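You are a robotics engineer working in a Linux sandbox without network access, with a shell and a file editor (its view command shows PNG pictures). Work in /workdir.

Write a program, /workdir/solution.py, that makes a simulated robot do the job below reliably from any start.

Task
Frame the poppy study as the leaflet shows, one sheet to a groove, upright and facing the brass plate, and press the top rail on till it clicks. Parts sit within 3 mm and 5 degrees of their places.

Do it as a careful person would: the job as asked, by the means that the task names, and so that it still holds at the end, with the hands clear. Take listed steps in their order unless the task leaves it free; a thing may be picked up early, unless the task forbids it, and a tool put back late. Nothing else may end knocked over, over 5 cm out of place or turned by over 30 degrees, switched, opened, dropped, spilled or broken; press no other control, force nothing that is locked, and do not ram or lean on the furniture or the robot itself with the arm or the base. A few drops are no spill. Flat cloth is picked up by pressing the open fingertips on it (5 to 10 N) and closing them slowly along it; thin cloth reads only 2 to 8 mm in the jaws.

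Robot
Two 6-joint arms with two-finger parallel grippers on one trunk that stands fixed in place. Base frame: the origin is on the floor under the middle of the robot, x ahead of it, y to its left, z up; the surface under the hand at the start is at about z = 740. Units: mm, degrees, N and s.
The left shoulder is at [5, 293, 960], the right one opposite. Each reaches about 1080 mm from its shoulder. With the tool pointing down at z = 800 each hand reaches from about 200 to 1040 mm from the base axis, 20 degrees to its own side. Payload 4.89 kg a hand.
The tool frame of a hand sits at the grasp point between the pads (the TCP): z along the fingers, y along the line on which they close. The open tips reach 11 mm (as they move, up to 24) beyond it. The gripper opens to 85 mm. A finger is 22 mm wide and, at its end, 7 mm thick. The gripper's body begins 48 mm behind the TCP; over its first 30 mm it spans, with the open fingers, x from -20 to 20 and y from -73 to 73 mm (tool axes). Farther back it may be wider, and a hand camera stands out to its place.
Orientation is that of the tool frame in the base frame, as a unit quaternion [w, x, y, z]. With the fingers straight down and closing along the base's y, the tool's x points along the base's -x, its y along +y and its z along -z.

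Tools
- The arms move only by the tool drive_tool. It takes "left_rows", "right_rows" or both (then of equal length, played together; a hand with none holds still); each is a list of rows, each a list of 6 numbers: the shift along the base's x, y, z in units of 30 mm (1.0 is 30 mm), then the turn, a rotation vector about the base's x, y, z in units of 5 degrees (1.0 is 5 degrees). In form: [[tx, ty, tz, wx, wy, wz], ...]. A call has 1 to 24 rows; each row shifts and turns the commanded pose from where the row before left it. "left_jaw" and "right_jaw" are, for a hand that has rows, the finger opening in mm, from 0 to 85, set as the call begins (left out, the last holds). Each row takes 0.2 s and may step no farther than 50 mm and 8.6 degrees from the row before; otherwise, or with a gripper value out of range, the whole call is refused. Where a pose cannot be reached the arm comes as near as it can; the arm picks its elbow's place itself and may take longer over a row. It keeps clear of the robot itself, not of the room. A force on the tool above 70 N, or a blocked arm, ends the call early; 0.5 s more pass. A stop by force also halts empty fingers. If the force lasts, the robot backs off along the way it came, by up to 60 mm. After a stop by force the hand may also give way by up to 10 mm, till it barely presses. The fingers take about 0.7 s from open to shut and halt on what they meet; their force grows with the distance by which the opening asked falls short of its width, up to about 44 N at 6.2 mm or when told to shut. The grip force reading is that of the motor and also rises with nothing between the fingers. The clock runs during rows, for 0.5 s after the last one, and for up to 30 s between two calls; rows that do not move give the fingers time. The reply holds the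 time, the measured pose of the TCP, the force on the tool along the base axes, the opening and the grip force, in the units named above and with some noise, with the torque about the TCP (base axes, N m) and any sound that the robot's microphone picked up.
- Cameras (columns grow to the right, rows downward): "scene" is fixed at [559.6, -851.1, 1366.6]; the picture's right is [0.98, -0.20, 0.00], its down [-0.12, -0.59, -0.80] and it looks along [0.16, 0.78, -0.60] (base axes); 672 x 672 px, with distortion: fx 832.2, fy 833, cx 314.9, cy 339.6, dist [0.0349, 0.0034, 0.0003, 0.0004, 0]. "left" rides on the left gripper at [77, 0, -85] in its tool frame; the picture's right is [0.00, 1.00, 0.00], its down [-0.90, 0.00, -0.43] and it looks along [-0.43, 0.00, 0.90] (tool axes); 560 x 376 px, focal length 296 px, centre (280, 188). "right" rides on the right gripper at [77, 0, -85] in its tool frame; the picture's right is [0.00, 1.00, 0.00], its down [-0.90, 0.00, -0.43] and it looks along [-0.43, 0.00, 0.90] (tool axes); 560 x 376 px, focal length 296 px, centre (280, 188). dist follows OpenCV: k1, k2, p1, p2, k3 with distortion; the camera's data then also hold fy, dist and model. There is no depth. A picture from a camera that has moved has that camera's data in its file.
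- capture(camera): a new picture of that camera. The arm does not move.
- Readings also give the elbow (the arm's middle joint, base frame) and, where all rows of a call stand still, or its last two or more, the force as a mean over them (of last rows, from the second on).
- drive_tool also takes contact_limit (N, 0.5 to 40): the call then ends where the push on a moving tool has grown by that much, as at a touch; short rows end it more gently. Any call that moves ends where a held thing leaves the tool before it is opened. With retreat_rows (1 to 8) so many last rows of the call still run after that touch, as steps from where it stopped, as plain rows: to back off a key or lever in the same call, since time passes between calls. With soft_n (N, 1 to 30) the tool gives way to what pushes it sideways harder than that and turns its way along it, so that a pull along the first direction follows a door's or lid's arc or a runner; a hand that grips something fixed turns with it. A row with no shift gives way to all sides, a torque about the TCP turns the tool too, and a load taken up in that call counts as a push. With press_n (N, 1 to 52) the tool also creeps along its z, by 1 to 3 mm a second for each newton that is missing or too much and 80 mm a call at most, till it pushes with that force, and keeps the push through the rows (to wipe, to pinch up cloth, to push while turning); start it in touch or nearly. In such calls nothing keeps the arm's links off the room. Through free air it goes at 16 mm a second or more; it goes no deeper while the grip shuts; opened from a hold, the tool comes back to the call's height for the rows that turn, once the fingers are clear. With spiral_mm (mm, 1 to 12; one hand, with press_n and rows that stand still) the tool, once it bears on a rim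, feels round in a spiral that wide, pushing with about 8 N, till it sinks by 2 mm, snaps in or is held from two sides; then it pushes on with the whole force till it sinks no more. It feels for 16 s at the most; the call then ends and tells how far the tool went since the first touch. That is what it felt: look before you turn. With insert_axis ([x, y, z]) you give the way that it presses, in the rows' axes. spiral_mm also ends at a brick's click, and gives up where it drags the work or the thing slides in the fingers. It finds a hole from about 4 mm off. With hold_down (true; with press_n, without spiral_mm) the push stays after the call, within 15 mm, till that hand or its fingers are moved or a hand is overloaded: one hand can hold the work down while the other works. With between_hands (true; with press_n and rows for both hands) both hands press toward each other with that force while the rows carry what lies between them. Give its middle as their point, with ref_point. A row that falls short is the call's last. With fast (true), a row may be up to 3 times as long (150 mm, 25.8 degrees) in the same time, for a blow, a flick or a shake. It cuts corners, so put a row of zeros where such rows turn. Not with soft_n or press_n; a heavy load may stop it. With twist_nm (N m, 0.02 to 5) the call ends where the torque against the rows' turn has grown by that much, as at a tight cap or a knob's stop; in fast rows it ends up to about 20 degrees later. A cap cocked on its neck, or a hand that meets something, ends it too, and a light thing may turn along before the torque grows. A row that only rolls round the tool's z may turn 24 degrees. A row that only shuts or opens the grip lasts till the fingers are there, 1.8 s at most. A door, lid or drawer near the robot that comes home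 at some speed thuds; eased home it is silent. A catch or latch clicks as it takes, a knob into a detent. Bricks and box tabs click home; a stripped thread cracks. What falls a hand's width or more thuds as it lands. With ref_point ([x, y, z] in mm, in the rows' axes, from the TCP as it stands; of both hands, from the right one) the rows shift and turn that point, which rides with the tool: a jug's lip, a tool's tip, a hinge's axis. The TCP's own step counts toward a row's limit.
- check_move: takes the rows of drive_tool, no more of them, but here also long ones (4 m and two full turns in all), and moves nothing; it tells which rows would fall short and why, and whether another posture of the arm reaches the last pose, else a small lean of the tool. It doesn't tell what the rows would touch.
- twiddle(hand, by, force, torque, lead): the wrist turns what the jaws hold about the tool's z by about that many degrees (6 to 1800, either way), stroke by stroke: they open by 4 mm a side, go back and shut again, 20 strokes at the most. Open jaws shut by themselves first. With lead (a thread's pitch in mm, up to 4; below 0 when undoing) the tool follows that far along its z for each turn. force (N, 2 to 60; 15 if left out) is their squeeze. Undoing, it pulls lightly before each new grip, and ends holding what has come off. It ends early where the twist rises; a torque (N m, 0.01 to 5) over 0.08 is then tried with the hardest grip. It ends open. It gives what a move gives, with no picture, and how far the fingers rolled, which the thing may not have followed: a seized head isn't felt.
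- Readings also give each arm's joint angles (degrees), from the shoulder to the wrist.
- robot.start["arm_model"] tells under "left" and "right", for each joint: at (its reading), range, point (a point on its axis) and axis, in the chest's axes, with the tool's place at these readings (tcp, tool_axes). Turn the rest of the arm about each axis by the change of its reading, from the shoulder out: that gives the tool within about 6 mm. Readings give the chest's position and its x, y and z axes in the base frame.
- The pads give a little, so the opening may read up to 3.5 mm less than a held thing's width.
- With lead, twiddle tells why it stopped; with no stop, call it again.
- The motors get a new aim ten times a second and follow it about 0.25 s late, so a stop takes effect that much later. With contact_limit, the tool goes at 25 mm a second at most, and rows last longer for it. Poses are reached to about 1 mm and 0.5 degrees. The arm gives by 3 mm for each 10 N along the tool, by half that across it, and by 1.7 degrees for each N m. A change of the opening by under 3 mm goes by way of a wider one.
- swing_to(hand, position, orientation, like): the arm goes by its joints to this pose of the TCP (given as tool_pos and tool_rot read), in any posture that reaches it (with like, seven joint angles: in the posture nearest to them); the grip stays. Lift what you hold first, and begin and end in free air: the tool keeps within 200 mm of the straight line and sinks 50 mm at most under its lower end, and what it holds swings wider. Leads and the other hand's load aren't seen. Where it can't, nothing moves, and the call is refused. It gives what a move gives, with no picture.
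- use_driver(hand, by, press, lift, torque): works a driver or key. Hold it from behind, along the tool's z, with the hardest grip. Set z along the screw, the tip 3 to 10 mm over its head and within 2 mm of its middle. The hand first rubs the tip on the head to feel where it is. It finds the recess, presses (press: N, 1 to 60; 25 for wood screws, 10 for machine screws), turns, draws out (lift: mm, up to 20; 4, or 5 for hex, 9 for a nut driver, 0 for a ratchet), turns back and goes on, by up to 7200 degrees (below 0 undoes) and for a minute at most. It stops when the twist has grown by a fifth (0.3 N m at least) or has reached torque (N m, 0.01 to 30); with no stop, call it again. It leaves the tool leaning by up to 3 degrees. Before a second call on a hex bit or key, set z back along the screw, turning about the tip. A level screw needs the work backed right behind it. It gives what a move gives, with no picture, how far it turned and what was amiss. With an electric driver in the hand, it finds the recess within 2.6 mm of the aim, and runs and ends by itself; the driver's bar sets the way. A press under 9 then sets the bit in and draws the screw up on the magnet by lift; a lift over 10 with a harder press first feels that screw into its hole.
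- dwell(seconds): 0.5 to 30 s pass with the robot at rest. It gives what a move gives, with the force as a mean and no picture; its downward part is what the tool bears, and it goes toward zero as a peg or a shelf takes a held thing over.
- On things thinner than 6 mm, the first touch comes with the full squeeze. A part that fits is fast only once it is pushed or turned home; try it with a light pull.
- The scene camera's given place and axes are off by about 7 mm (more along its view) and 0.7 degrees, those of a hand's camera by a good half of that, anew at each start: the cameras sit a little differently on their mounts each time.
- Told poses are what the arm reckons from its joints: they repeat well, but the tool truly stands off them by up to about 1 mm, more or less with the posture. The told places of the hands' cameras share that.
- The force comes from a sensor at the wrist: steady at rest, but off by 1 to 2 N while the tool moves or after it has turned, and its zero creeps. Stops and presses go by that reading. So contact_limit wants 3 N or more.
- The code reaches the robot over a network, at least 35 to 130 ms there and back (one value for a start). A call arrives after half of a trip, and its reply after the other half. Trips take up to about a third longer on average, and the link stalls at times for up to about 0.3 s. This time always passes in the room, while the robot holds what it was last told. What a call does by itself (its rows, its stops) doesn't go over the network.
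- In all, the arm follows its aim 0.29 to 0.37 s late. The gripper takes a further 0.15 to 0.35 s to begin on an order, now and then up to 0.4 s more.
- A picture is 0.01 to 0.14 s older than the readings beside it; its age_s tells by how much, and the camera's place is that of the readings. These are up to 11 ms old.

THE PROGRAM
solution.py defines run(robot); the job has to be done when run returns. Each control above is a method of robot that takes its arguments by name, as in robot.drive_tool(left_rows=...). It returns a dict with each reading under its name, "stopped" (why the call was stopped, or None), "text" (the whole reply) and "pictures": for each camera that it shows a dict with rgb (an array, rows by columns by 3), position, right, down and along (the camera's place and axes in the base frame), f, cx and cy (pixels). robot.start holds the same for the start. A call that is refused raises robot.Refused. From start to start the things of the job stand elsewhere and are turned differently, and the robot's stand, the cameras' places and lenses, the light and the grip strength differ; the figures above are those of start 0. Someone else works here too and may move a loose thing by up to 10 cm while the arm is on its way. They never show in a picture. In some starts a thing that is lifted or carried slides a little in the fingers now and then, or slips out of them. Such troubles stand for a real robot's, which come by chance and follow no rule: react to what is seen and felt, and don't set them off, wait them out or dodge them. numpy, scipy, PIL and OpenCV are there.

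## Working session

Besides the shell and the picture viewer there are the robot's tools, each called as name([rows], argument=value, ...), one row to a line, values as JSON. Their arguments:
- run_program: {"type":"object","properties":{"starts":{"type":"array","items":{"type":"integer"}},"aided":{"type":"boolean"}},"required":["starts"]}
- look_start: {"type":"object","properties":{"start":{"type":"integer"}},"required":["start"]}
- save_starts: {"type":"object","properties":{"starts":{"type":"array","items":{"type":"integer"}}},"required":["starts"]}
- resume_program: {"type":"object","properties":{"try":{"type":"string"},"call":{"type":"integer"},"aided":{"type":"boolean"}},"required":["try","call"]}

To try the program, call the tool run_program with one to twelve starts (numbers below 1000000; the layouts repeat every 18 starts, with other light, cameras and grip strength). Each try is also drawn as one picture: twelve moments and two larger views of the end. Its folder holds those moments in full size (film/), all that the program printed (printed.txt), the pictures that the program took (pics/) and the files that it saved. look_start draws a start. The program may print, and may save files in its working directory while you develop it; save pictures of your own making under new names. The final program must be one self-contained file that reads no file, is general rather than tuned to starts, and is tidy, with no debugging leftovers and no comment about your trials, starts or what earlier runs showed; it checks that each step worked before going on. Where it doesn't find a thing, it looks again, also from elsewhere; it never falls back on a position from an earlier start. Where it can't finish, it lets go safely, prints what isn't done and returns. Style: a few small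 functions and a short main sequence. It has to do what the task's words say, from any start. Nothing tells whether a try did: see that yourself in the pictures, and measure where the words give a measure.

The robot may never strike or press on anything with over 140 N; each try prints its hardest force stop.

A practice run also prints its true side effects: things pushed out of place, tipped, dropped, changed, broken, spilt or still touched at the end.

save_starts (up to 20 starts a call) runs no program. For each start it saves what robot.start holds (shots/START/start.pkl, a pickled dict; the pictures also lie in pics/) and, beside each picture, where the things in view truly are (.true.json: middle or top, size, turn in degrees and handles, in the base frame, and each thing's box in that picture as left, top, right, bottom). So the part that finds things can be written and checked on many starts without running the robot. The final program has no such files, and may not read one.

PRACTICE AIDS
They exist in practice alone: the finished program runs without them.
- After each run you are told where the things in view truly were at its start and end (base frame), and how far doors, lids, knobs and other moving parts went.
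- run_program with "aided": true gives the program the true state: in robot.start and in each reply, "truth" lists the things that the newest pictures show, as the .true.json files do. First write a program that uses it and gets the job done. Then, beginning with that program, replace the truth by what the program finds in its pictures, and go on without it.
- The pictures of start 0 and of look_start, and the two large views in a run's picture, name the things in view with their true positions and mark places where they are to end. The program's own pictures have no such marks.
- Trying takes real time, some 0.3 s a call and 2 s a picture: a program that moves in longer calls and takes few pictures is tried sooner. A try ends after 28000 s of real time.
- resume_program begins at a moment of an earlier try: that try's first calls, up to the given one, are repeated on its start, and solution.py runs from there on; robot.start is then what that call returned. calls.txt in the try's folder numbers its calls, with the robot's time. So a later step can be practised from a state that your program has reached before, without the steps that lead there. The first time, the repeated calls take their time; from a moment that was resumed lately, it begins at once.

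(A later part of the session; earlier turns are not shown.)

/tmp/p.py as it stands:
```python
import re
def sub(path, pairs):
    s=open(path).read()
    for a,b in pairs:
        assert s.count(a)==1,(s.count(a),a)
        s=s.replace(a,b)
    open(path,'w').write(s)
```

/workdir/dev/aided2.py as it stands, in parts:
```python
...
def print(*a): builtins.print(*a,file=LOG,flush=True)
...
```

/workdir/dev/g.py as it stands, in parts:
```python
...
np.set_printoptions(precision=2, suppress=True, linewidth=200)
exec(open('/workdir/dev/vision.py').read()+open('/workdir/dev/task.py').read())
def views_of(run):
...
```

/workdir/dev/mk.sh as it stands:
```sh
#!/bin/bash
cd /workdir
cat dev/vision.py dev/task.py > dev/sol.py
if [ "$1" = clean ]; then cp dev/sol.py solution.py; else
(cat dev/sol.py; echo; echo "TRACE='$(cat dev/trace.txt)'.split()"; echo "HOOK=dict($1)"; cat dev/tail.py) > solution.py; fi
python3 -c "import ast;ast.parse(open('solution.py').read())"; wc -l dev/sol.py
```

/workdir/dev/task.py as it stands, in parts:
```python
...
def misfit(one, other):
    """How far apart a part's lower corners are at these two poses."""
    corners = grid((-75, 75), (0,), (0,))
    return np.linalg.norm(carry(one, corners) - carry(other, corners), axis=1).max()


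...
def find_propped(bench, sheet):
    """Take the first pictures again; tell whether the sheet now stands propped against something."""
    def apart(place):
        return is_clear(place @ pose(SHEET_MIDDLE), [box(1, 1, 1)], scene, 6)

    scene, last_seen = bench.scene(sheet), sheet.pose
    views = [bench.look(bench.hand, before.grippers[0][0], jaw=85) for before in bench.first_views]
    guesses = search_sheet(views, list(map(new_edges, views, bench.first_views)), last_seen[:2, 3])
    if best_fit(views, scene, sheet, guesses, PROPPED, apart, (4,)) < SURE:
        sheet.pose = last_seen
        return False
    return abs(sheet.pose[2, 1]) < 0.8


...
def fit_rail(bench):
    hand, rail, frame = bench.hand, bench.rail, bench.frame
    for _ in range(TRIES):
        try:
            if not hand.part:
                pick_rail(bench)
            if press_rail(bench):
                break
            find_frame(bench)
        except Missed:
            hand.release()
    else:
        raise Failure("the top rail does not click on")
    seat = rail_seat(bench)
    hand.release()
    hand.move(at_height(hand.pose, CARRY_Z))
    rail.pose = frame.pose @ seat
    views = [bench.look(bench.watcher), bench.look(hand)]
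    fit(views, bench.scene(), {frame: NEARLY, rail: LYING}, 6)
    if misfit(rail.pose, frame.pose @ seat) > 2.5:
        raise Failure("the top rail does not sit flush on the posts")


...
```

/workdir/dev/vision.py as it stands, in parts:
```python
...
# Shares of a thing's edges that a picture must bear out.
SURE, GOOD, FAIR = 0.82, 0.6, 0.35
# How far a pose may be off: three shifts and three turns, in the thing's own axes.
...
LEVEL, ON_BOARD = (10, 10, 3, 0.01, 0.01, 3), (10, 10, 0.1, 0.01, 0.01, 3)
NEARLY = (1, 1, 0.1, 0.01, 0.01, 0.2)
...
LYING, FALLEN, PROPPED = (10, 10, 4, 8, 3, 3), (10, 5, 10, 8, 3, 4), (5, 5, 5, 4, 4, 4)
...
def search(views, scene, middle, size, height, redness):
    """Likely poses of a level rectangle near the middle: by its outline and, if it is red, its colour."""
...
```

run_program(starts=[1,6], aided=true)

```text
start 1: the program ran to its end; ended at 832 s after 477 calls; force stops 0; side effects: none; picture: runs/049_start1/film.png
truly, at the start (base frame, mm): box frame middle [724.0, -197.0, 822.0], turned -85.0 degrees; glass pane middle [620.0, -1.0, 803.0], turned -85.0 degrees; window mount middle [772.0, -398.0, 803.0], turned -85.0 degrees; poppy study middle [659.0, -409.0, 803.0], turned -85.0 degrees; backing board middle [730.0, 10.0, 803.0], turned -85.0 degrees; top rail middle [541.0, -205.0, 755.0], turned 92.0 degrees
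truly, at the end (base frame, mm): box frame middle [724.0, -197.0, 822.0], turned -85.0 degrees; glass pane middle [710.0, -198.0, 830.0], turned -85.0 degrees; window mount middle [719.0, -197.0, 830.0], turned -85.0 degrees; poppy study middle [729.0, -197.0, 830.0], turned -85.0 degrees; top rail middle [724.0, -197.0, 896.0], turned 95.0 degrees; framing board middle [684.0, -200.0, 753.0], turned -85.0 degrees; frame leaflet middle [997.0, -252.0, 873.0], turned -89.0 degrees
The study is framed and the top rail has clicked on.

start 6: the program ran to its end; ended at 855 s after 453 calls; force stops 0; side effects: none; picture: runs/049_start6/film.png
truly, at the start (base frame, mm): box frame middle [721.0, -234.0, 822.0], turned -88.0 degrees; glass pane middle [629.0, -32.0, 803.0], turned -88.0 degrees; window mount middle [756.0, -438.0, 803.0], turned -88.0 degrees; poppy study middle [642.0, -442.0, 803.0], turned -88.0 degrees; backing board middle [739.0, -29.0, 803.0], turned -88.0 degrees; top rail middle [552.0, -164.0, 757.0], turned -102.0 degrees; framing board middle [681.0, -236.0, 753.0], turned -88.0 degrees
truly, at the end (base frame, mm): box frame middle [721.0, -234.0, 822.0], turned -88.0 degrees; glass pane middle [708.0, -235.0, 830.0], turned -88.0 degrees; window mount middle [716.0, -234.0, 830.0], turned -88.0 degrees; poppy study middle [725.0, -234.0, 830.0], turned -88.0 degrees; top rail middle [721.0, -234.0, 896.0], turned -88.0 degrees; framing board middle [681.0, -236.0, 753.0], turned -88.0 degrees; frame leaflet middle [961.0, -299.0, 873.0], turned -86.0 degrees
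The study is framed and the top rail has clicked on.
```

```bash
cd /workdir; python3 dev/fin.py 049; cat > /tmp/pr.py <<'E'
import glob,re,ast,numpy as np
for f in sorted(glob.glob('/workdir/runs/0[4-9]*/log.txt')):
    T={}; inp=None
    for l in open(f):
        m=re.search(r'\* ([a-z ]+) (\(.*\))',l)
        if m: T[m[1]]=ast.literal_eval(m[2])
        m=re.search('== find_propped (.*)',l)
        if m: inp=m[1]
        if inp and 'best_fit' in l:
            s=re.search(r'\] \d+ ([\d.]+) ',l)[1]; mid=np.array(re.search(r'mid\[([^\]]*)\]',l)[1].split(),float)
            print(f.split('/')[-2],inp,s,'err',round(np.linalg.norm(mid-T[inp][0]),1),T[inp][0],T[inp][2]); inp=None
E
python3 /tmp/pr.py
```

```text
049_start1 ba  0.1  13.0 z830 y0 t0 | po  0.4   5.0 z830 y0 t0 | wi -0.4  -5.0 z830 y0 t0 | gl -0.2 -14.0 z830 y0 t0 | to  0.0   0.0 z896 y180 t0 missed1 fallen3
049_start6 ba  0.5  14.0 z830 y0 t0 | po  0.1   4.0 z830 y0 t0 | wi -0.2  -5.0 z830 y0 t0 | gl  0.5 -13.0 z830 y0 t0 | to  0.0   0.0 z896 y0 t0 missed1 fallen3
047_start1 poppy study 0.88 err 0.8 [673.0, -363.0, 803.0] 0
047_start10 poppy study 0.75 err 2.0 [706.0, -340.0, 900.0] 41
047_start2 window mount 0.86 err 1.1 [776.0, -684.0, 799.0] 177
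047_start2 window mount 0.86 err 1.5 [775.0, -684.0, 799.0] 177
047_start3 backing board 0.93 err 0.7 [735.0, -238.0, 905.0] 47
047_start4 poppy study 0.90 err 1.1 [689.0, -395.0, 817.0] 11
047_start7 glass pane 0.95 err 0.7 [736.0, -151.0, 817.0] 14
047_start8 window mount 0.98 err 1.1 [653.0, -363.0, 775.0] 117
048_start1 backing board 0.49 err 67.9 [676.0, 4.0, 768.0] 90
048_start5 poppy study 0.74 err 4.0 [691.0, -413.0, 768.0] 90
048_start5 poppy study 0.53 err 99.2 [555.0, -720.0, 742.0] 90
048_start6 backing board 0.57 err 67.4 [685.0, -31.0, 768.0] 90
048_start9 backing board 0.89 err 0.5 [703.0, -51.0, 768.0] 90
048_start9 poppy study 0.69 err 19.7 [703.0, -459.0, 768.0] 90
048_start9 poppy study 0.45 err 103.4 [565.0, -719.0, 742.0] 90
049_start1 backing board 0.51 err 59.0 [675.0, 5.0, 768.0] 90
049_start1 poppy study 0.66 err 30.5 [713.0, -403.0, 768.0] 90
049_start1 poppy study 0.48 err 109.9 [571.0, -721.0, 742.0] 90
049_start6 backing board 0.60 err 72.6 [685.0, -32.0, 768.0] 90
049_start6 poppy study 0.59 err 15.4 [696.0, -441.0, 768.0] 90
049_start6 poppy study 0.46 err 132.3 [562.0, -721.0, 742.0] 90
```

```bash
cd /workdir; cat > /tmp/e1.py <<'E'
import sys; sys.path.insert(0,'/tmp')
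from p import sub
sub('/workdir/dev/task.py',[('''PROPPED, apart, (4,)) < SURE:''','''PROPPED, apart, (4,)) < LIKELY:''')])
sub('/workdir/dev/vision.py',[('''SURE, GOOD, FAIR = 0.82, 0.6, 0.35''','''SURE, LIKELY, GOOD, FAIR = 0.82, 0.72, 0.6, 0.35''')])
E
python3 /tmp/e1.py; dev/mk.sh
```

```text
1235 dev/sol.py
```

run_program(starts=[73,77,79,81,82,83,84,85,86,87,88,89], aided=true)

```text
start 73: the program ran to its end; ended at 311 s after 182 calls; force stops 0; side effects: none; picture: runs/050_start73/film.png
truly, at the start (base frame, mm): box frame middle [724.0, -197.0, 822.0], turned -85.0 degrees; glass pane middle [620.0, -1.0, 803.0], turned -85.0 degrees; window mount middle [772.0, -398.0, 803.0], turned -85.0 degrees; poppy study middle [659.0, -409.0, 803.0], turned -85.0 degrees; backing board middle [730.0, 10.0, 803.0], turned -85.0 degrees; top rail middle [541.0, -205.0, 755.0], turned 92.0 degrees; framing board middle [684.0, -200.0, 753.0], turned -85.0 degrees
truly, at the end (base frame, mm): box frame middle [724.0, -196.0, 822.0], turned -85.0 degrees; glass pane middle [710.0, -197.0, 830.0], turned -85.0 degrees; window mount middle [719.0, -197.0, 830.0], turned -85.0 degrees; poppy study middle [729.0, -196.0, 830.0], turned -85.0 degrees; top rail middle [724.0, -196.0, 896.0], turned 95.0 degrees; framing board middle [684.0, -200.0, 753.0], turned -85.0 degrees; frame leaflet middle [997.0, -252.0, 873.0], turned -89.0 degrees
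The study is framed and the top rail has clicked on.

start 77: the program ran to its end; ended at 313 s after 189 calls; force stops 0; side effects: none; picture: runs/050_start77/film.png
truly, at the start (base frame, mm): box frame middle [704.0, -254.0, 822.0], turned 165.0 degrees; glass pane middle [647.0, -3.0, 803.0], turned -91.0 degrees; window mount middle [750.0, -416.0, 803.0], turned -91.0 degrees; poppy study middle [637.0, -413.0, 803.0], turned -91.0 degrees; backing board middle [757.0, -6.0, 803.0], turned -91.0 degrees; top rail middle [607.0, -45.0, 757.0], turned 88.0 degrees; framing board middle [687.0, -209.0, 753.0], turned -91.0 degrees; yellow painting shirt middle [672.0, 435.0, 764.0], its own corners (two of the hem, then the upper outer ends) [[647.0, 462.0, 741.0], [634.0, 414.0, 742.0], [696.0, 344.0, 741.0], [577.0, 513.0, 743.0]], the middle of its top edge [674.0, 476.0, 741.0], 25% lying open
truly, at the end (base frame, mm): box frame middle [703.0, -254.0, 822.0], turned 165.0 degrees; glass pane middle [708.0, -240.0, 830.0], turned 165.0 degrees; window mount middle [705.0, -250.0, 830.0], turned 165.0 degrees; poppy study middle [702.0, -258.0, 830.0], turned 165.0 degrees; backing board middle [700.0, -267.0, 830.0], turned 165.0 degrees; top rail middle [703.0, -254.0, 896.0], turned 165.0 degrees; framing board middle [687.0, -209.0, 753.0], turned -91.0 degrees; frame leaflet middle [983.0, -293.0, 873.0], turned -87.0 degrees; yellow painting shirt middle [672.0, 435.0, 764.0], its own corners (two of the hem, then the upper outer ends) [[647.0, 462.0, 741.0], [634.0, 414.0, 742.0], [696.0, 344.0, 741.0], [577.0, 513.0, 743.0]], the middle of its top edge [674.0, 476.0, 741.0], 25% lying open
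The study is framed and the top rail has clicked on.

start 79: the program ran to its end; ended at 313 s after 178 calls; force stops 0; side effects: none; picture: runs/050_start79/film.png
truly, at the start (base frame, mm): box frame middle [772.0, -250.0, 822.0], turned -90.0 degrees; glass pane middle [687.0, -45.0, 803.0], turned -90.0 degrees; window mount middle [801.0, -455.0, 803.0], turned -90.0 degrees; poppy study middle [687.0, -455.0, 803.0], turned -90.0 degrees; backing board middle [797.0, -45.0, 803.0], turned -90.0 degrees; top rail middle [612.0, -182.0, 757.0], turned -70.0 degrees; framing board middle [732.0, -250.0, 753.0], turned -90.0 degrees
truly, at the end (base frame, mm): box frame middle [772.0, -250.0, 822.0], turned -90.0 degrees; glass pane middle [758.0, -250.0, 830.0], turned -90.0 degrees; window mount middle [767.0, -250.0, 830.0], turned -90.0 degrees; poppy study middle [776.0, -250.0, 830.0], turned -90.0 degrees; top rail middle [772.0, -250.0, 896.0], turned -90.0 degrees; framing board middle [732.0, -250.0, 753.0], turned -90.0 degrees; frame leaflet middle [1017.0, -295.0, 873.0], turned -99.0 degrees
The study is framed and the top rail has clicked on.

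start 81: the program ran to its end; ended at 337 s after 189 calls; force stops 0; side effects: none; picture: runs/050_start81/film.png
truly, at the start (base frame, mm): box frame middle [797.0, -268.0, 822.0], turned 90.0 degrees; glass pane middle [648.0, -51.0, 803.0], turned -90.0 degrees; window mount middle [763.0, -461.0, 803.0], turned -90.0 degrees; poppy study middle [649.0, -461.0, 803.0], turned -90.0 degrees; backing board middle [758.0, -51.0, 803.0], turned -90.0 degrees; top rail middle [579.0, -196.0, 757.0], turned 100.0 degrees; framing board middle [693.0, -256.0, 753.0], turned -90.0 degrees
truly, at the end (base frame, mm): box frame middle [797.0, -268.0, 822.0], turned 90.0 degrees; backing board middle [783.0, -268.0, 830.0], turned 90.0 degrees; top rail middle [797.0, -268.0, 896.0], turned 90.0 degrees; frame leaflet middle [989.0, -252.0, 873.0], turned -89.0 degrees; framing board middle [693.0, -256.0, 753.0], turned -90.0 degrees
The study is framed and the top rail has clicked on.

start 82: the program ran to its end; ended at 320 s after 175 calls; force stops 0; side effects: none; picture: runs/050_start82/film.png
truly, at the start (base frame, mm): box frame middle [718.0, -330.0, 822.0], turned -87.0 degrees; glass pane middle [624.0, -129.0, 803.0], turned -87.0 degrees; window mount middle [756.0, -533.0, 803.0], turned -87.0 degrees; poppy study middle [643.0, -538.0, 803.0], turned -87.0 degrees; backing board middle [734.0, -124.0, 803.0], turned -87.0 degrees; top rail middle [572.0, -249.0, 757.0], turned -93.0 degrees; yellow painting shirt middle [671.0, 285.0, 764.0], its own corners (two of the hem, then the upper outer ends) [[647.0, 312.0, 741.0], [634.0, 264.0, 742.0], [696.0, 194.0, 741.0], [576.0, 363.0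, 743.0]], the middle of its top edge [674.0, 326.0, 741.0], 25% lying open
truly, at the end (base frame, mm): box frame middle [718.0, -330.0, 822.0], turned -87.0 degrees; glass pane middle [704.0, -331.0, 830.0], turned -87.0 degrees; window mount middle [714.0, -330.0, 830.0], turned -87.0 degrees; poppy study middle [723.0, -330.0, 830.0], turned -87.0 degrees; top rail middle [718.0, -330.0, 896.0], turned -87.0 degrees; framing board middle [678.0, -332.0, 753.0], turned -87.0 degrees; frame leaflet middle [965.0, -373.0, 873.0], turned -88.0 degrees
The study is framed and the top rail has clicked on.

start 83: the program ran to its end; ended at 315 s after 181 calls; force stops 0; side effects: none; picture: runs/050_start83/film.png
truly, at the start (base frame, mm): box frame middle [703.0, -281.0, 822.0], turned -173.0 degrees; glass pane middle [645.0, -69.0, 803.0], turned -89.0 degrees; window mount middle [765.0, -477.0, 803.0], turned -89.0 degrees; poppy study middle [651.0, -479.0, 803.0], turned -89.0 degrees; backing board middle [755.0, -67.0, 803.0], turned -89.0 degrees; top rail middle [553.0, -111.0, 756.0], turned 93.0 degrees; framing board middle [693.0, -273.0, 753.0], turned -89.0 degrees
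truly, at the end (base frame, mm): box frame middle [704.0, -281.0, 822.0], turned -173.0 degrees; glass pane middle [702.0, -267.0, 830.0], turned -173.0 degrees; window mount middle [703.0, -276.0, 830.0], turned -173.0 degrees; poppy study middle [705.0, -285.0, 830.0], turned -173.0 degrees; top rail middle [704.0, -281.0, 896.0], turned -173.0 degrees; framing board middle [693.0, -273.0, 753.0], turned -89.0 degrees; frame leaflet middle [992.0, -372.0, 873.0], turned -99.0 degrees
The study is framed and the top rail has clicked on.

start 84: the program ran to its end; ended at 321 s after 184 calls; force stops 0; side effects: none; picture: runs/050_start84/film.png
truly, at the start (base frame, mm): box frame middle [774.0, -234.0, 822.0], turned -88.0 degrees; glass pane middle [682.0, -32.0, 803.0], turned -88.0 degrees; window mount middle [810.0, -438.0, 803.0], turned -88.0 degrees; poppy study middle [697.0, -442.0, 803.0], turned -88.0 degrees; backing board middle [792.0, -28.0, 803.0], turned -88.0 degrees; top rail middle [599.0, -250.0, 757.0], turned -74.0 degrees; framing board middle [734.0, -235.0, 753.0], turned -88.0 degrees; yellow painting shirt middle [721.0, 385.0, 764.0], its own corners (two of the hem, then the upper outer ends) [[697.0, 412.0, 741.0], [684.0, 365.0, 742.0], [746.0, 294.0, 741.0], [626.0, 463.0, 743.0]], the middle of its top edge [724.0, 426.0, 741.0], 25% lying open
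truly, at the end (base frame, mm): box frame middle [774.0, -234.0, 822.0], turned -88.0 degrees; glass pane middle [760.0, -235.0, 830.0], turned -88.0 degrees; window mount middle [770.0, -234.0, 830.0], turned -88.0 degrees; poppy study middle [779.0, -234.0, 830.0], turned -88.0 degrees; top rail middle [774.0, -234.0, 896.0], turned -88.0 degrees; framing board middle [734.0, -235.0, 753.0], turned -88.0 degrees; frame leaflet middle [1050.0, -305.0, 873.0], turned -106.0 degrees
The study is framed and the top rail has clicked on.

start 85: the program ran to its end; ended at 336 s after 191 calls; force stops 0; side effects: none; picture: runs/050_start85/film.png
truly, at the start (base frame, mm): box frame middle [722.0, -250.0, 822.0], turned -90.0 degrees; glass pane middle [637.0, -45.0, 803.0], turned -90.0 degrees; window mount middle [751.0, -455.0, 803.0], turned -90.0 degrees; poppy study middle [637.0, -455.0, 803.0], turned -90.0 degrees; backing board middle [747.0, -45.0, 803.0], turned -90.0 degrees; top rail middle [557.0, -383.0, 757.0], turned 109.0 degrees; framing board middle [682.0, -250.0, 753.0], turned -90.0 degrees
truly, at the end (base frame, mm): box frame middle [722.0, -250.0, 822.0], turned -90.0 degrees; glass pane middle [709.0, -250.0, 830.0], turned -90.0 degrees; window mount middle [718.0, -249.0, 830.0], turned -90.0 degrees; poppy study middle [726.0, -251.0, 830.0], turned -90.0 degrees; top rail middle [722.0, -250.0, 896.0], turned -90.0 degrees; framing board middle [682.0, -250.0, 753.0], turned -90.0 degrees; frame leaflet middle [954.0, -184.0, 873.0], turned -98.0 degrees
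The study is framed and the top rail has clicked on.

start 86: the program ran to its end; ended at 315 s after 175 calls; force stops 0; side effects: none; picture: runs/050_start86/film.png
truly, at the start (base frame, mm): box frame middle [722.0, -200.0, 822.0], turned -90.0 degrees; glass pane middle [637.0, 5.0, 803.0], turned -90.0 degrees; window mount middle [751.0, -405.0, 803.0], turned -90.0 degrees; poppy study middle [637.0, -405.0, 803.0], turned -90.0 degrees; backing board middle [747.0, 5.0, 803.0], turned -90.0 degrees; top rail middle [574.0, -221.0, 757.0], turned 57.0 degrees; framing board middle [682.0, -200.0, 753.0], turned -90.0 degrees
truly, at the end (base frame, mm): box frame middle [722.0, -200.0, 822.0], turned -90.0 degrees; glass pane middle [709.0, -201.0, 830.0], turned -90.0 degrees; window mount middle [718.0, -200.0, 830.0], turned -90.0 degrees; poppy study middle [726.0, -200.0, 830.0], turned -90.0 degrees; top rail middle [722.0, -200.0, 896.0], turned -90.0 degrees; framing board middle [682.0, -200.0, 753.0], turned -90.0 degrees; frame leaflet middle [990.0, -301.0, 873.0], turned -96.0 degrees; yellow painting shirt middle [671.0, 435.0, 764.0], its own corners (two of the hem, then the upper outer ends) [[647.0, 462.0, 741.0], [634.0, 414.0, 742.0], [696.0, 344.0, 741.0], [576.0, 513.0, 743.0]], the middle of its top edge [674.0, 476.0, 741.0], 25% lying open
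The study is framed and the top rail has clicked on.

start 87: the program ran to its end; ended at 347 s after 192 calls; force stops 0; side effects: none; picture: runs/050_start87/film.png
truly, at the start (base frame, mm): box frame middle [770.0, -236.0, 822.0], turned -88.0 degrees; glass pane middle [678.0, -35.0, 803.0], turned -88.0 degrees; window mount middle [806.0, -440.0, 803.0], turned -88.0 degrees; poppy study middle [693.0, -444.0, 803.0], turned -88.0 degrees; backing board middle [788.0, -30.0, 803.0], turned -88.0 degrees; top rail middle [630.0, -323.0, 757.0], turned 86.0 degrees; framing board middle [730.0, -238.0, 753.0], turned -88.0 degrees; yellow painting shirt middle [721.0, 385.0, 764.0], its own corners (two of the hem, then the upper outer ends) [[697.0, 412.0, 741.0], [684.0, 365.0, 742.0], [746.0, 294.0, 741.0], [626.0, 463.0, 743.0]], the middle of its top edge [724.0, 426.0, 741.0], 25% lying open
truly, at the end (base frame, mm): box frame middle [770.0, -236.0, 822.0], turned -88.0 degrees; glass pane middle [757.0, -237.0, 830.0], turned -88.0 degrees; window mount middle [766.0, -236.0, 830.0], turned -88.0 degrees; poppy study middle [775.0, -235.0, 830.0], turned -88.0 degrees; top rail middle [770.0, -236.0, 896.0], turned 92.0 degrees; framing board middle [730.0, -238.0, 753.0], turned -88.0 degrees; frame leaflet middle [1030.0, -251.0, 873.0], turned -89.0 degrees
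The study is framed and the top rail has clicked on.

start 88: the program ran to its end; ended at 300 s after 169 calls; force stops 0; side effects: none; picture: runs/050_start88/film.png
truly, at the start (base frame, mm): box frame middle [725.0, -235.0, 822.0], turned -88.0 degrees; glass pane middle [634.0, -32.0, 803.0], turned -88.0 degrees; window mount middle [759.0, -439.0, 803.0], turned -88.0 degrees; poppy study middle [645.0, -442.0, 803.0], turned -88.0 degrees; backing board middle [744.0, -29.0, 803.0], turned -88.0 degrees; top rail middle [605.0, -238.0, 757.0], turned -88.0 degrees; yellow painting shirt middle [671.0, 385.0, 764.0], its own corners (two of the hem, then the upper outer ends) [[647.0, 412.0, 741.0], [634.0, 364.0, 742.0], [696.0, 294.0, 741.0], [576.0, 463.0, 743.0]], the middle of its top edge [674.0, 426.0, 741.0], 25% lying open; framing board middle [685.0, -236.0, 753.0], turned -88.0 degrees
truly, at the end (base frame, mm): box frame middle [725.0, -235.0, 822.0], turned -88.0 degrees; glass pane middle [711.0, -235.0, 830.0], turned -88.0 degrees; window mount middle [720.0, -235.0, 830.0], turned -88.0 degrees; poppy study middle [729.0, -235.0, 830.0], turned -88.0 degrees; top rail middle [725.0, -235.0, 896.0], turned -88.0 degrees; framing board middle [685.0, -236.0, 753.0], turned -88.0 degrees; frame leaflet middle [976.0, -179.0, 873.0], turned -79.0 degrees
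The study is framed and the top rail has clicked on.

start 89: the program ran to its end; ended at 309 s after 168 calls; force stops 0; side effects: none; picture: runs/050_start89/film.png
truly, at the start (base frame, mm): box frame middle [706.0, -384.0, 822.0], turned -15.0 degrees; glass pane middle [632.0, -151.0, 803.0], turned -88.0 degrees; window mount middle [758.0, -557.0, 803.0], turned -88.0 degrees; poppy study middle [645.0, -561.0, 803.0], turned -88.0 degrees; backing board middle [742.0, -147.0, 803.0], turned -88.0 degrees; top rail middle [537.0, -436.0, 755.0], turned 84.0 degrees; framing board middle [683.0, -354.0, 753.0], turned -88.0 degrees
truly, at the end (base frame, mm): box frame middle [706.0, -385.0, 822.0], turned -15.0 degrees; glass pane middle [703.0, -398.0, 830.0], turned -15.0 degrees; window mount middle [705.0, -390.0, 830.0], turned -15.0 degrees; poppy study middle [708.0, -380.0, 830.0], turned -15.0 degrees; backing board middle [709.0, -371.0, 830.0], turned -15.0 degrees; top rail middle [706.0, -385.0, 896.0], turned 165.0 degrees; framing board middle [683.0, -354.0, 753.0], turned -88.0 degrees; frame leaflet middle [953.0, -470.0, 873.0], turned -92.0 degrees
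Stopped: the top rail does not sit flush on the posts. Not fitted: top rail.
```

```bash
cd /workdir; python3 dev/fin.py 050; tail -45 runs/050_start89/log.txt | cut -c1-220
```

```text
050_start73 ba  0.2  14.0 z830 y1 t0 | po  0.4   5.0 z830 y0 t0 | wi  0.6  -5.1 z830 y0 t0 | gl -0.2 -14.0 z830 y0 t0 | to  0.0   0.0 z896 y180 t0 spiral1
050_start77 ba -0.5  13.3 z830 y0 t0 | po -0.1   4.1 z830 y0 t0 | wi -0.9  -4.4 z830 y0 t0 | gl -1.2 -14.8 z830 y0 t0 | to  0.0  -0.0 z896 y0 t0 bump1 spiral1
050_start79 ba -1.0  13.0 z830 y0 t0 | po  0.0   4.0 z830 y0 t0 | wi -0.0  -5.0 z830 y0 t0 | gl -0.0 -14.0 z830 y0 t0 | to  0.0   0.0 z896 y0 t0
050_start81 ba -0.0  14.0 z830 y0 t0 | po -0.0   4.0 z830 y0 t0 | wi  0.0  -4.0 z830 y0 t0 | gl  1.0 -13.0 z830 y0 t0 | to  0.0   0.0 z896 y0 t0 bump2 spiral1
050_start82 ba -0.3  14.0 z830 y0 t0 | po  0.3   5.0 z830 y0 t0 | wi -0.2  -4.0 z830 y0 t0 | gl  0.3 -14.0 z830 y0 t0 | to  0.0   0.0 z896 y0 t0
050_start83 ba -0.4  13.1 z830 y0 t0 | po -0.5   4.1 z830 y0 t0 | wi  0.4  -5.1 z830 y0 t0 | gl  0.3 -14.1 z830 y0 t0 | to -0.0   0.0 z896 y0 t0 bump1
050_start84 ba -0.5  14.0 z830 y0 t0 | po  0.2   5.0 z830 y0 t0 | wi -0.1  -4.0 z830 y0 t0 | gl  0.5 -14.0 z830 y0 t0 | to  0.0   0.0 z896 y0 t0 spiral1
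050_start85 ba  0.0  13.0 z830 y0 t0 | po  1.0   4.0 z830 y0 t0 | wi -1.0  -4.0 z830 y0 t0 | gl -0.0 -13.0 z830 y0 t0 | to  0.0   0.0 z896 y0 t0
050_start86 ba  1.0  13.0 z830 y0 t0 | po  0.0   4.0 z830 y0 t0 | wi -0.0  -4.0 z830 y0 t0 | gl  1.0 -13.0 z830 y0 t0 | to  0.0   0.0 z896 y0 t0 spiral1
050_start87 ba  0.5  14.0 z830 y0 t0 | po -0.8   5.0 z830 y0 t0 | wi -0.1  -4.0 z830 y0 t0 | gl  0.5 -13.0 z830 y0 t0 | to  0.0   0.0 z896 y180 t0 missed2
050_start88 ba  0.5  13.0 z830 y-1 t0 | po  0.1   4.0 z830 y0 t0 | wi -0.2  -5.0 z830 y0 t0 | gl -0.5 -14.0 z830 y0 t0 | to  0.0   0.0 z896 y0 t0
050_start89 ba -0.7  14.3 z830 y0 t0 | po  0.6   5.3 z830 y0 t0 | wi  0.3  -5.1 z830 y0 t0 | gl  0.5 -13.3 z830 y0 t0 | to  0.0   0.0 z896 y180 t0 spiral1 reboard1
   #154 286.9 r [708.3, -382.6, 924.7] -14.7 F [0.0, 0.1, -0.7] gap 43.9 26.4 {'contact_limit': 5.0}  
         * top rail ([707.0, -383.0, 911.0], 165.0, 1, [901.0, 921.0])
   == measure top rail
    view 45 left
    view 46 right
    fit [45, 46] framing board mid[ 683.28 -354.97  755.7 ] yaw -88.08 tilt[-0.  0.] [0.15 0.94]
    fit [45, 46] box frame mid[ 706.16 -383.29  817.42] yaw -14.81 tilt[-0. -0.] [0.93 0.  ]
    fit [45, 46] cam [-1.67  4.22  1.92  0.05  0.15  0.02]
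    support [45] box frame 0.93
    best_fit [45] 9 1.00 top rail mid[ 707.   -382.93  910.86] yaw -14.70 tilt[-0.89  0.02]
    fit [45, 46] box frame mid[ 706.25 -382.9   817.41] yaw -14.82 tilt[-0. -0.] [0.93 0.  ]
    fit [45, 46] top rail mid[ 706.96 -383.21  910.36] yaw -14.64 tilt[-0.8  -0.05] [1.   0.64]
    fit [45, 46] cam [-1.64  4.22  1.79  0.09  0.15  0.04]
   -> measure True
   misfit 1.00 [ 0.77 -0.26  0.46 -0.8  -0.05  0.18]
   #157 288.9 r [706.8, -383.0, 923.9] -14.7 F [0.4, 0.2, -1.1] gap 43.9 25.9   
         * top rail ([706.0, -383.0, 911.0], 165.0, 0, [901.0, 921.0])
   misfit 1.19 [-0.66 -0.75 -0.35 -0.13  0.15  0.18]
   #158 290.0 r [707.3, -382.2, 923.6] -14.7 F [0.2, 0.1, -1.3] gap 43.9 25.6   
         * top rail ([707.0, -382.0, 910.0], 165.0, 0, [901.0, 920.0])
   misfit 0.92 [-0.31  0.35 -0.66  0.35 -0.02  0.18]
   #159 291.1 r [708.3, -383.0, 924.3] -15.2 F [-0.1, 0.5, -1.5] gap 43.9 25.7   
         * top rail ([707.0, -383.0, 911.0], 165.0, 0, [901.0, 921.0])
   misfit 1.09 [ 0.79 -0.36  0.05 -0.13  0.15 -0.29]
   #160 292.3 r [707.2, -382.3, 924.6] -14.8 F [0.2, 0.3, -1.6] gap 43.9 25.2   
         * top rail ([707.0, -382.0, 911.0], 165.0, 0, [902.0, 921.0])
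   misfit 0.79 [-0.27  0.1   0.34  0.04 -0.29  0.07]
  #161 293.8 r [707.1, -382.3, 918.4] -14.8 F [0.4, 0.3, 0.3] gap 43.9 25.4 {'contact_limit': 6} STOP  the force on the tool changed by as much as  
        * top rail ([706.0, -382.0, 905.0], 165.0, 0, [896.0, 915.0])
  #162 298.6 r [706.6, -384.5, 908.7] -14.8 F [0.6, -0.1, 0.9] gap 43.9 25.3 {'press_n': 10, 'spiral_mm': 4} STOP  it sank and bears again, or is held from two ['the right tool went since the first touch: [-0.5, -2.3, -1
        * window mount ([705.0, -390.0, 830.0], -15.0, 0, [775.0, 885.0])
        * backing board ([709.0, -371.0, 830.0], -15.0, 0, [775.0, 885.0])
        * top rail ([706.0, -385.0, 896.0], 165.0, 0, [886.0, 905.0])
 -> press_rail True
 #163 300.7 r [706.6, -384.5, 908.7] -14.8 F [0.0, 0.3, 0.5] gap 62.3 0.1 {'right_jaw': 61.9}  
 #164 302.4 r [706.8, -384.7, 1035.0] -14.8 F [-0.3, 0.0, -0.3] gap 62.3 0.0   
 view 47 left
 view 48 right
 fit [47, 48] box frame mid[ 705.93 -383.3   817.37] yaw -14.77 tilt[-0. -0.] [0.86 0.39]
 fit [47, 48] top rail mid[ 705.91 -385.08  894.28] yaw -14.70 tilt[-0.11 -0.07] [0.99 0.98]
 misfit 2.54 [ 0.45 -1.75 -1.58 -0.11 -0.07  0.07]
 !! fit_rail Failure('the top rail does not sit flush on the posts')
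#167 303.7 r [706.9, -384.6, 1034.8] -14.8 F [-0.1, -0.1, -0.1] gap 62.3 0.0   
#168 309.1 l [399.3, 560.4, 1100.0] 0.2 F [0.5, 0.8, 0.7] gap 85.1 0.0   
cpu 18.630245892
```

```bash
cd /workdir; python3 dev/fin.py 040 041 044 | awk '{printf "%s ", $1; for(i=35;i<=NF;i++) printf "%s ", $i; print ""}'; for f in runs/050_*/log.txt; do echo $f; grep -B6 "contact_limit': 6}" $f | grep '\* top rail' | tail -1; grep -A1 "contact_limit': 6}" $f | cut -c1-120;  grep '\* box frame' $f | tr -s ' ' | tr '\n' ' '; echo; tail -8 $f | grep misfit; done
```

```text
040_start54 t0 
040_start55 t0 relower1 bump1 
040_start56 t0 
040_start57 t0 spiral1 
040_start58 t0 
040_start59 t0 relower1 bump1 
040_start60 t0 
040_start61 t0 relower1 bump1 
040_start62 t0 
041_start63 t0 missed2 spiral1 
041_start64 t6 repress1 reboard2 
041_start65 t0 relower1 bump1 
041_start66 t0 
041_start67 t0 
041_start68 t0 spiral1 
041_start69 t0 
041_start70 t0 spiral1 
041_start71 t0 relower2 bump2 spiral1 
044_start72 t0 bump1 spiral1 
044_start73 t90 missed1 room1 reboard3 
044_start74 t0 
044_start75 t0 spiral1 
044_start76 t0 spiral1 
044_start77 t0 fallen1 reboard3 
044_start78 t0 
044_start79 t0 missed2 fallen1 reboard3 
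044_start80 t0 
runs/050_start73/log.txt
         * top rail ([722.0, -196.0, 911.0], 96.0, 1, [901.0, 921.0])
  #175 296.5 r [721.9, -190.9, 920.3] -84.2 F [-0.3, -0.2, -0.2] gap 44.0 32.1 {'contact_limit': 6} STOP  the force on t
        * top rail ([723.0, -196.0, 905.0], 96.0, 1, [895.0, 915.0])
 * box frame ([724.0, -197.0, 822.0], -85.0, 0, [748.0, 896.0])  * box frame ([724.0, -196.0, 822.0], -85.0, 0, [748.0, 896.0]) 
 misfit 1.15 [ 0.26  0.37 -0.77  0.62  0.23 -0.04]
runs/050_start77/log.txt
         * top rail ([704.0, -252.0, 911.0], 165.0, 0, [901.0, 921.0])
  #182 299.4 r [722.7, -256.4, 919.0] -14.7 F [0.1, -0.1, 0.1] gap 43.9 29.8 {'contact_limit': 6} STOP  the force on the
        * top rail ([704.0, -251.0, 905.0], 165.0, 0, [896.0, 915.0])
 * box frame ([704.0, -254.0, 822.0], 165.0, 0, [748.0, 896.0])  * box frame ([703.0, -254.0, 822.0], 165.0, 0, [748.0, 896.0]) 
 misfit 2.25 [ 0.63 -1.67 -1.21  0.26 -0.01  0.08]
runs/050_start79/log.txt
         * top rail ([771.0, -250.0, 910.0], -90.0, 1, [899.0, 921.0])
  #172 302.7 r [772.2, -250.2, 908.9] -89.8 F [0.1, 1.1, -1.4] gap 43.9 33.7 {'contact_limit': 6} STOP  the force on the
        * top rail ([772.0, -250.0, 896.0], -90.0, 0, [886.0, 905.0])
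 * box frame ([772.0, -250.0, 822.0], -90.0, 0, [748.0, 896.0]) 
 misfit 0.61 [ 0.03  0.3  -0.44  0.66 -0.08  0.16]
runs/050_start81/log.txt
         * top rail ([796.0, -268.0, 911.0], 90.0, 0, [901.0, 921.0])
  #182 324.8 r [796.8, -268.6, 916.1] -90.0 F [0.1, 0.4, -1.5] gap 44.0 33.6 {'contact_limit': 6} STOP  the force on the
        * top rail ([797.0, -268.0, 904.0], 90.0, 0, [894.0, 913.0])
 * box frame ([797.0, -268.0, 822.0], 90.0, 0, [748.0, 896.0]) 
 misfit 1.11 [ 0.38  0.31 -0.97  0.09 -0.03  0.04]
runs/050_start82/log.txt
         * top rail ([718.0, -329.0, 910.0], -87.0, 0, [900.0, 920.0])
  #169 308.8 r [718.0, -329.8, 909.4] -87.2 F [-1.4, 1.8, 4.2] gap 43.9 37.2 {'contact_limit': 6}  ['heard: snap']
        * glass pane ([704.0, -331.0, 830.0], -87.0, 0, [775.0, 885.0])
 * box frame ([718.0, -330.0, 822.0], -87.0, 0, [748.0, 896.0]) 
 misfit 0.49 [ 0.02  0.04 -0.37  0.48 -0.06  0.2 ]
runs/050_start83/log.txt
         * top rail ([704.0, -281.0, 910.0], -174.0, 0, [900.0, 920.0])
  #175 304.9 r [703.6, -281.0, 912.1] 6.8 F [0.5, -1.9, -0.6] gap 44.0 35.5 {'contact_limit': 6} STOP  the force on the 
        * box frame ([703.0, -281.0, 822.0], -173.0, 0, [748.0, 896.0])
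 * box frame ([703.0, -281.0, 822.0], -173.0, 0, [748.0, 896.0])  * box frame ([704.0, -281.0, 822.0], -173.0, 0, [748.0, 896.0])  * box frame ([703.0, -281.0, 822.0], -173.0, 0, [748.0, 896.0])  * box frame ([704.0, -281.0, 822.0], -173.0, 0, [748.0, 896.0]) 
 misfit 1.19 [-0.13 -0.9  -0.6   0.02  0.09 -0.04]
runs/050_start84/log.txt
         * top rail ([774.0, -233.0, 911.0], -88.0, 0, [901.0, 920.0])
  #177 308.5 r [773.6, -233.2, 916.7] -87.7 F [-0.4, -0.9, -0.8] gap 43.9 42.4 {'contact_limit': 6} STOP  the force on t
        * window mount ([770.0, -234.0, 830.0], -88.0, 0, [775.0, 885.0])
 * box frame ([774.0, -234.0, 822.0], -88.0, 0, [748.0, 896.0]) 
 misfit 1.04 [ 0.28  0.42 -0.75  0.92 -0.1  -0.05]
runs/050_start85/log.txt
         * top rail ([722.0, -251.0, 911.0], -90.0, 1, [900.0, 921.0])
  #185 325.5 r [721.8, -248.6, 908.8] 90.3 F [1.5, 3.4, 2.2] gap 44.0 24.0 {'contact_limit': 6}  ['heard: snap']
        * poppy study ([726.0, -251.0, 830.0], -90.0, 0, [775.0, 885.0])
 * box frame ([722.0, -250.0, 822.0], -90.0, 0, [748.0, 896.0]) 
 misfit 1.13 [ 0.75 -0.07 -0.53 -0.83  0.23 -0.05]
runs/050_start86/log.txt
         * top rail ([723.0, -201.0, 910.0], -90.0, 1, [900.0, 921.0])
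  #168 301.6 r [723.0, -199.6, 918.2] -90.0 F [-0.4, 1.2, 0.3] gap 44.0 23.7 {'contact_limit': 6} STOP  the force on the
        * top rail ([723.0, -201.0, 905.0], -90.0, 1, [895.0, 914.0])
 * box frame ([722.0, -200.0, 822.0], -90.0, 0, [748.0, 896.0]) 
 misfit 1.26 [ 0.77  0.31 -0.63 -0.49  0.12  0.23]
runs/050_start87/log.txt
         * top rail ([770.0, -236.0, 910.0], 92.0, 1, [900.0, 921.0])
  #186 336.7 r [770.1, -235.9, 909.2] -87.8 F [1.0, -0.2, 2.6] gap 44.0 29.9 {'contact_limit': 6}  ['heard: snap']
        * top rail ([770.0, -236.0, 896.0], 92.0, 0, [886.0, 905.0])
 * box frame ([770.0, -236.0, 822.0], -88.0, 0, [748.0, 896.0]) 
 misfit 1.04 [-0.09  0.12 -0.79  0.4   0.04  0.37]
runs/050_start88/log.txt
  #163 289.4 r [725.1, -235.2, 909.8] -88.5 F [-2.1, 0.7, 3.8] gap 44.1 26.4 {'contact_limit': 6}  ['heard: snap']
        * top rail ([725.0, -235.0, 896.0], -88.0, 0, [886.0, 905.0])
 * box frame ([725.0, -235.0, 822.0], -88.0, 0, [748.0, 896.0]) 
 misfit 0.92 [ 0.07  0.31 -0.84  0.57 -0.05  0.15]
runs/050_start89/log.txt
         * top rail ([707.0, -382.0, 911.0], 165.0, 0, [902.0, 921.0])
  #161 293.8 r [707.1, -382.3, 918.4] -14.8 F [0.4, 0.3, 0.3] gap 43.9 25.4 {'contact_limit': 6} STOP  the force on the 
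        * top rail ([706.0, -382.0, 905.0], 165.0, 0, [896.0, 915.0])
 * box frame ([706.0, -384.0, 822.0], -15.0, 0, [748.0, 896.0])  * box frame ([706.0, -385.0, 822.0], -15.0, 0, [748.0, 896.0]) 
 misfit 2.54 [ 0.45 -1.75 -1.58 -0.11 -0.07  0.07]
```

```bash
cd /workdir; cat > /tmp/e1.py <<'E'
import sys; sys.path.insert(0,'/tmp')
from p import sub
sub('/workdir/dev/task.py',[('''{frame: NEARLY, rail: LYING}, 6)
    if misfit(rail.pose, frame.pose @ seat) > 2.5:''','''{frame: ON_BOARD, rail: LYING}, 6)
    if misfit(rail.pose, frame.pose @ seat) > 4:''')])
E
python3 /tmp/e1.py; dev/mk.sh; grep -n 'fit_rail' runs/041_start64/log.txt; awk '/== fit_rail/,0' runs/041_start64/log.txt | grep -v 'view \|fit \[' | cut -c1-200 | tail -70; grep -B12 -A3 'Missed()' runs/050_start87/log.txt | cut -c1-160 | head -60
```

```text
1235 dev/sol.py
336:== fit_rail
501: !! fit_rail Failure('the box frame is not to be seen')
  #175 316.4 r [718.4, -327.7, 1035.7] -87.2 F [0.1, 0.2, -7.6] gap 44.0 38.0   
        * box frame ([718.0, -329.0, 951.0], -87.0, 0, [877.0, 1025.0])
        * glass pane ([705.0, -330.0, 959.0], -87.0, 0, [904.0, 1014.0])
        * window mount ([714.0, -330.0, 959.0], -87.0, 0, [904.0, 1014.0])
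        * poppy study ([723.0, -329.0, 959.0], -87.0, 0, [904.0, 1014.0])
        * backing board ([732.0, -328.0, 959.0], -87.0, 0, [904.0, 1014.0])
        * top rail ([719.0, -329.0, 1025.0], -87.0, 0, [1015.0, 1034.0])
  #176 319.8 r [635.9, -329.0, 1119.2] 0.2 F [-0.5, 2.6, -8.3] gap 44.0 37.2   
        * box frame ([627.0, -329.0, 1035.0], 0.0, 7, [948.0, 1122.0])
        * glass pane ([628.0, -342.0, 1043.0], 0.0, 7, [979.0, 1107.0])
        * window mount ([628.0, -333.0, 1043.0], 0.0, 7, [979.0, 1107.0])
        * poppy study ([628.0, -325.0, 1043.0], 0.0, 7, [979.0, 1107.0])
        * backing board ([628.0, -316.0, 1043.0], 0.0, 7, [979.0, 1107.0])
        * top rail ([636.0, -329.0, 1108.0], 0.0, 7, [1086.0, 1130.0])
  #178 321.6 r [761.1, -328.2, 1119.2] 0.0 F [-0.6, 2.8, -8.1] gap 44.0 37.4   
        * box frame ([751.0, -328.0, 1035.0], 0.0, 8, [948.0, 1122.0])
        * glass pane ([753.0, -341.0, 1043.0], 0.0, 8, [978.0, 1107.0])
        * window mount ([753.0, -332.0, 1043.0], 0.0, 8, [978.0, 1107.0])
        * poppy study ([752.0, -324.0, 1043.0], 0.0, 8, [978.0, 1107.0])
        * backing board ([753.0, -315.0, 1043.0], 0.0, 8, [978.0, 1107.0])
        * top rail ([761.0, -328.0, 1108.0], 0.0, 8, [1085.0, 1130.0])
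  #180 325.8 r [685.2, -518.7, 1120.1] -0.0 F [-0.5, 3.2, -7.9] gap 44.0 37.3   
        * box frame ([676.0, -518.0, 1036.0], 0.0, 7, [949.0, 1123.0])
        * glass pane ([677.0, -532.0, 1044.0], 0.0, 7, [980.0, 1108.0])
        * window mount ([677.0, -522.0, 1044.0], 0.0, 7, [980.0, 1108.0])
        * poppy study ([677.0, -514.0, 1044.0], 0.0, 7, [980.0, 1108.0])
        * backing board ([677.0, -505.0, 1044.0], 0.0, 7, [980.0, 1108.0])
        * top rail ([685.0, -519.0, 1109.0], 0.0, 7, [1087.0, 1131.0])
  #182 331.0 r [685.6, -138.8, 1120.0] -0.0 F [-0.4, 2.1, -8.4] gap 44.0 36.9   
        * box frame ([676.0, -138.0, 1036.0], 0.0, 7, [949.0, 1123.0])
        * glass pane ([678.0, -152.0, 1044.0], 0.0, 7, [979.0, 1108.0])
        * window mount ([678.0, -142.0, 1044.0], 0.0, 7, [979.0, 1108.0])
        * poppy study ([677.0, -134.0, 1044.0], 0.0, 7, [979.0, 1108.0])
        * backing board ([677.0, -125.0, 1044.0], 0.0, 7, [979.0, 1108.0])
        * top rail ([686.0, -139.0, 1109.0], 0.0, 7, [1087.0, 1131.0])
  #184 335.5 r [760.6, -328.7, 1119.2] 0.0 F [-1.0, 3.0, -8.1] gap 44.0 37.1   
        * box frame ([751.0, -329.0, 1035.0], 0.0, 8, [948.0, 1122.0])
        * glass pane ([752.0, -342.0, 1043.0], 0.0, 8, [979.0, 1107.0])
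        * window mount ([753.0, -333.0, 1043.0], 0.0, 8, [978.0, 1107.0])
        * poppy study ([752.0, -324.0, 1043.0], 0.0, 8, [979.0, 1107.0])
        * backing board ([752.0, -315.0, 1043.0], 0.0, 8, [978.0, 1107.0])
        * top rail ([761.0, -328.0, 1108.0], 0.0, 8, [1086.0, 1130.0])
        * window mount ([753.0, -333.0, 1043.0], 0.0, 8, [979.0, 1107.0])
        * backing board ([752.0, -315.0, 1043.0], 0.0, 8, [979.0, 1107.0])
        * top rail ([760.0, -328.0, 1108.0], 0.0, 8, [1086.0, 1130.0])
  #186 339.9 r [574.7, -328.4, 1119.7] 0.0 F [-0.2, 3.0, -8.5] gap 44.0 37.5   
        * box frame ([565.0, -329.0, 1035.0], 0.0, 7, [948.0, 1122.0])
        * glass pane ([567.0, -342.0, 1043.0], 0.0, 7, [979.0, 1107.0])
        * window mount ([567.0, -333.0, 1043.0], 0.0, 7, [979.0, 1107.0])
        * poppy study ([567.0, -324.0, 1043.0], 0.0, 7, [979.0, 1107.0])
        * backing board ([567.0, -315.0, 1043.0], 0.0, 7, [979.0, 1107.0])
        * top rail ([575.0, -328.0, 1108.0], 0.0, 7, [1086.0, 1130.0])
        * top rail ([575.0, -329.0, 1108.0], 0.0, 7, [1086.0, 1130.0])
  !! find_frame Failure('the box frame is not to be seen')
 !! fit_rail Failure('the box frame is not to be seen')
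#188 345.5 r [572.7, -248.2, 1034.7] -92.9 F [0.4, 0.1, -7.1] gap 44.0 37.0   
      * box frame ([572.0, -249.0, 950.0], -93.0, 1, [875.0, 1025.0])
      * glass pane ([559.0, -249.0, 958.0], -93.0, 1, [902.0, 1014.0])
      * window mount ([568.0, -249.0, 958.0], -93.0, 1, [902.0, 1014.0])
      * poppy study ([576.0, -249.0, 958.0], -93.0, 1, [902.0, 1014.0])
      * backing board ([585.0, -250.0, 958.0], -93.0, 1, [902.0, 1013.0])
      * top rail ([573.0, -250.0, 1023.0], -93.0, 1, [1013.0, 1034.0])
#189 347.2 r [574.9, -249.3, 906.7] -93.2 F [-1.2, -2.0, -2.8] gap 43.5 36.7  STOP  the force on the tool passed its limit at 70 ['stops so far: 1, the hardest at 70 N']
      * box frame ([576.0, -247.0, 833.0], -93.0, 6, [748.0, 918.0])
      * glass pane ([562.0, -247.0, 841.0], -94.0, 6, [778.0, 903.0])
      * window mount ([571.0, -248.0, 841.0], -93.0, 6, [778.0, 903.0])
      * poppy study ([580.0, -248.0, 841.0], -93.0, 6, [778.0, 903.0])
      * backing board ([589.0, -249.0, 841.0], -93.0, 6, [778.0, 903.0])
      * top rail ([575.0, -254.0, 906.0], -93.0, 6, [886.0, 926.0])
cpu 31.091259943
  #146 268.9 r [629.9, -323.2, 931.2] 86.4 F [1.0, 1.6, -3.9] gap 62.7 0.2   
  view 41 right
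  fit [40, 41] framing board mid[ 729.97 -237.03  755.88] yaw -87.77 tilt[-0. -0.] [0.81 0.55]
  best_fit [40, 41] 3 0.97 top rail mid[ 629.89 -322.8   756.35] yaw -93.43 tilt[-0.04  0.37]
  == take top rail
   #148 270.5 r [629.7, -323.0, 989.8] 86.4 F [1.4, 0.9, -4.9] gap 62.7 0.1   
   #149 276.1 r [629.7, -322.8, 990.0] -93.2 F [-0.5, -1.4, 0.4] gap 62.7 0.1 {'right_jaw': 62}  
   #150 278.1 r [629.7, -324.0, 815.8] -93.7 F [0.1, -0.3, 0.4] gap 62.7 0.1 {'right_jaw': 62}  
         * top rail ([651.0, -307.0, 758.0], 86.0, 0, [748.0, 767.0])
         * top rail ([665.0, -296.0, 758.0], 84.0, 0, [748.0, 767.0])
   view 42 right
   best_fit [42] 1 0.06 top rail mid[ 629.02 -322.75  756.35] yaw -93.42 tilt[-0.04  0.37]
   !! take Missed()
  !! pick_rail Missed()
 #152 279.8 r [629.7, -323.9, 815.9] -93.7 F [0.5, -1.0, 0.6] gap 62.7 0.2 {'right_jaw': 62}  
       * top rail ([677.0, -288.0, 757.0], 81.0, 0, [748.0, 767.0])
 == pick_rail
```

```bash
cd /workdir; awk '/== fit_rail/,0' runs/041_start64/log.txt | grep  '#\|top rail (\|->' | cut -c1-260 | sed -n '/contact_limit.: 6}/,+16p'
```

```text
  #169 303.6 r [717.4, -328.7, 917.0] -87.1 F [0.1, -0.1, -1.6] gap 44.0 37.8 {'contact_limit': 6} STOP  the force on the tool changed by as much as  
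        * top rail ([717.0, -330.0, 902.0], -87.0, 3, [888.0, 917.0])
  #170 305.6 r [717.2, -328.7, 915.6] -87.0 F [-3.1, -1.2, 10.0] gap 44.0 37.6 {'press_n': 10}  
        * top rail ([717.0, -330.0, 901.0], -87.0, 3, [886.0, 916.0])
  #171 307.5 r [717.3, -328.5, 915.5] -86.9 F [-1.4, -2.0, 16.1] gap 44.0 37.5 {'press_n': 18}  
  #172 309.5 r [717.6, -328.4, 913.2] -87.0 F [-2.6, -1.7, 24.9] gap 44.0 37.1 {'press_n': 28}  
        * top rail ([717.0, -330.0, 901.0], -87.0, 3, [886.0, 915.0])
 -> press_rail False
  #173 313.5 l [450.3, 299.4, 1099.7] -0.1 F [-0.4, 0.4, -1.0] gap 85.2 0.1   ['heard: snap']
        * top rail ([718.0, -329.0, 896.0], -87.0, 0, [886.0, 905.0])
  #174 315.2 r [716.3, -328.4, 1027.9] -87.2 F [0.4, -0.1, -7.5] gap 44.0 37.3   
        * top rail ([716.0, -330.0, 1017.0], -87.0, 1, [1007.0, 1027.0])
  #175 316.4 r [718.4, -327.7, 1035.7] -87.2 F [0.1, 0.2, -7.6] gap 44.0 38.0   
        * top rail ([719.0, -329.0, 1025.0], -87.0, 0, [1015.0, 1034.0])
  #176 319.8 r [635.9, -329.0, 1119.2] 0.2 F [-0.5, 2.6, -8.3] gap 44.0 37.2   
        * top rail ([636.0, -329.0, 1108.0], 0.0, 7, [1086.0, 1130.0])
  #178 321.6 r [761.1, -328.2, 1119.2] 0.0 F [-0.6, 2.8, -8.1] gap 44.0 37.4   
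```

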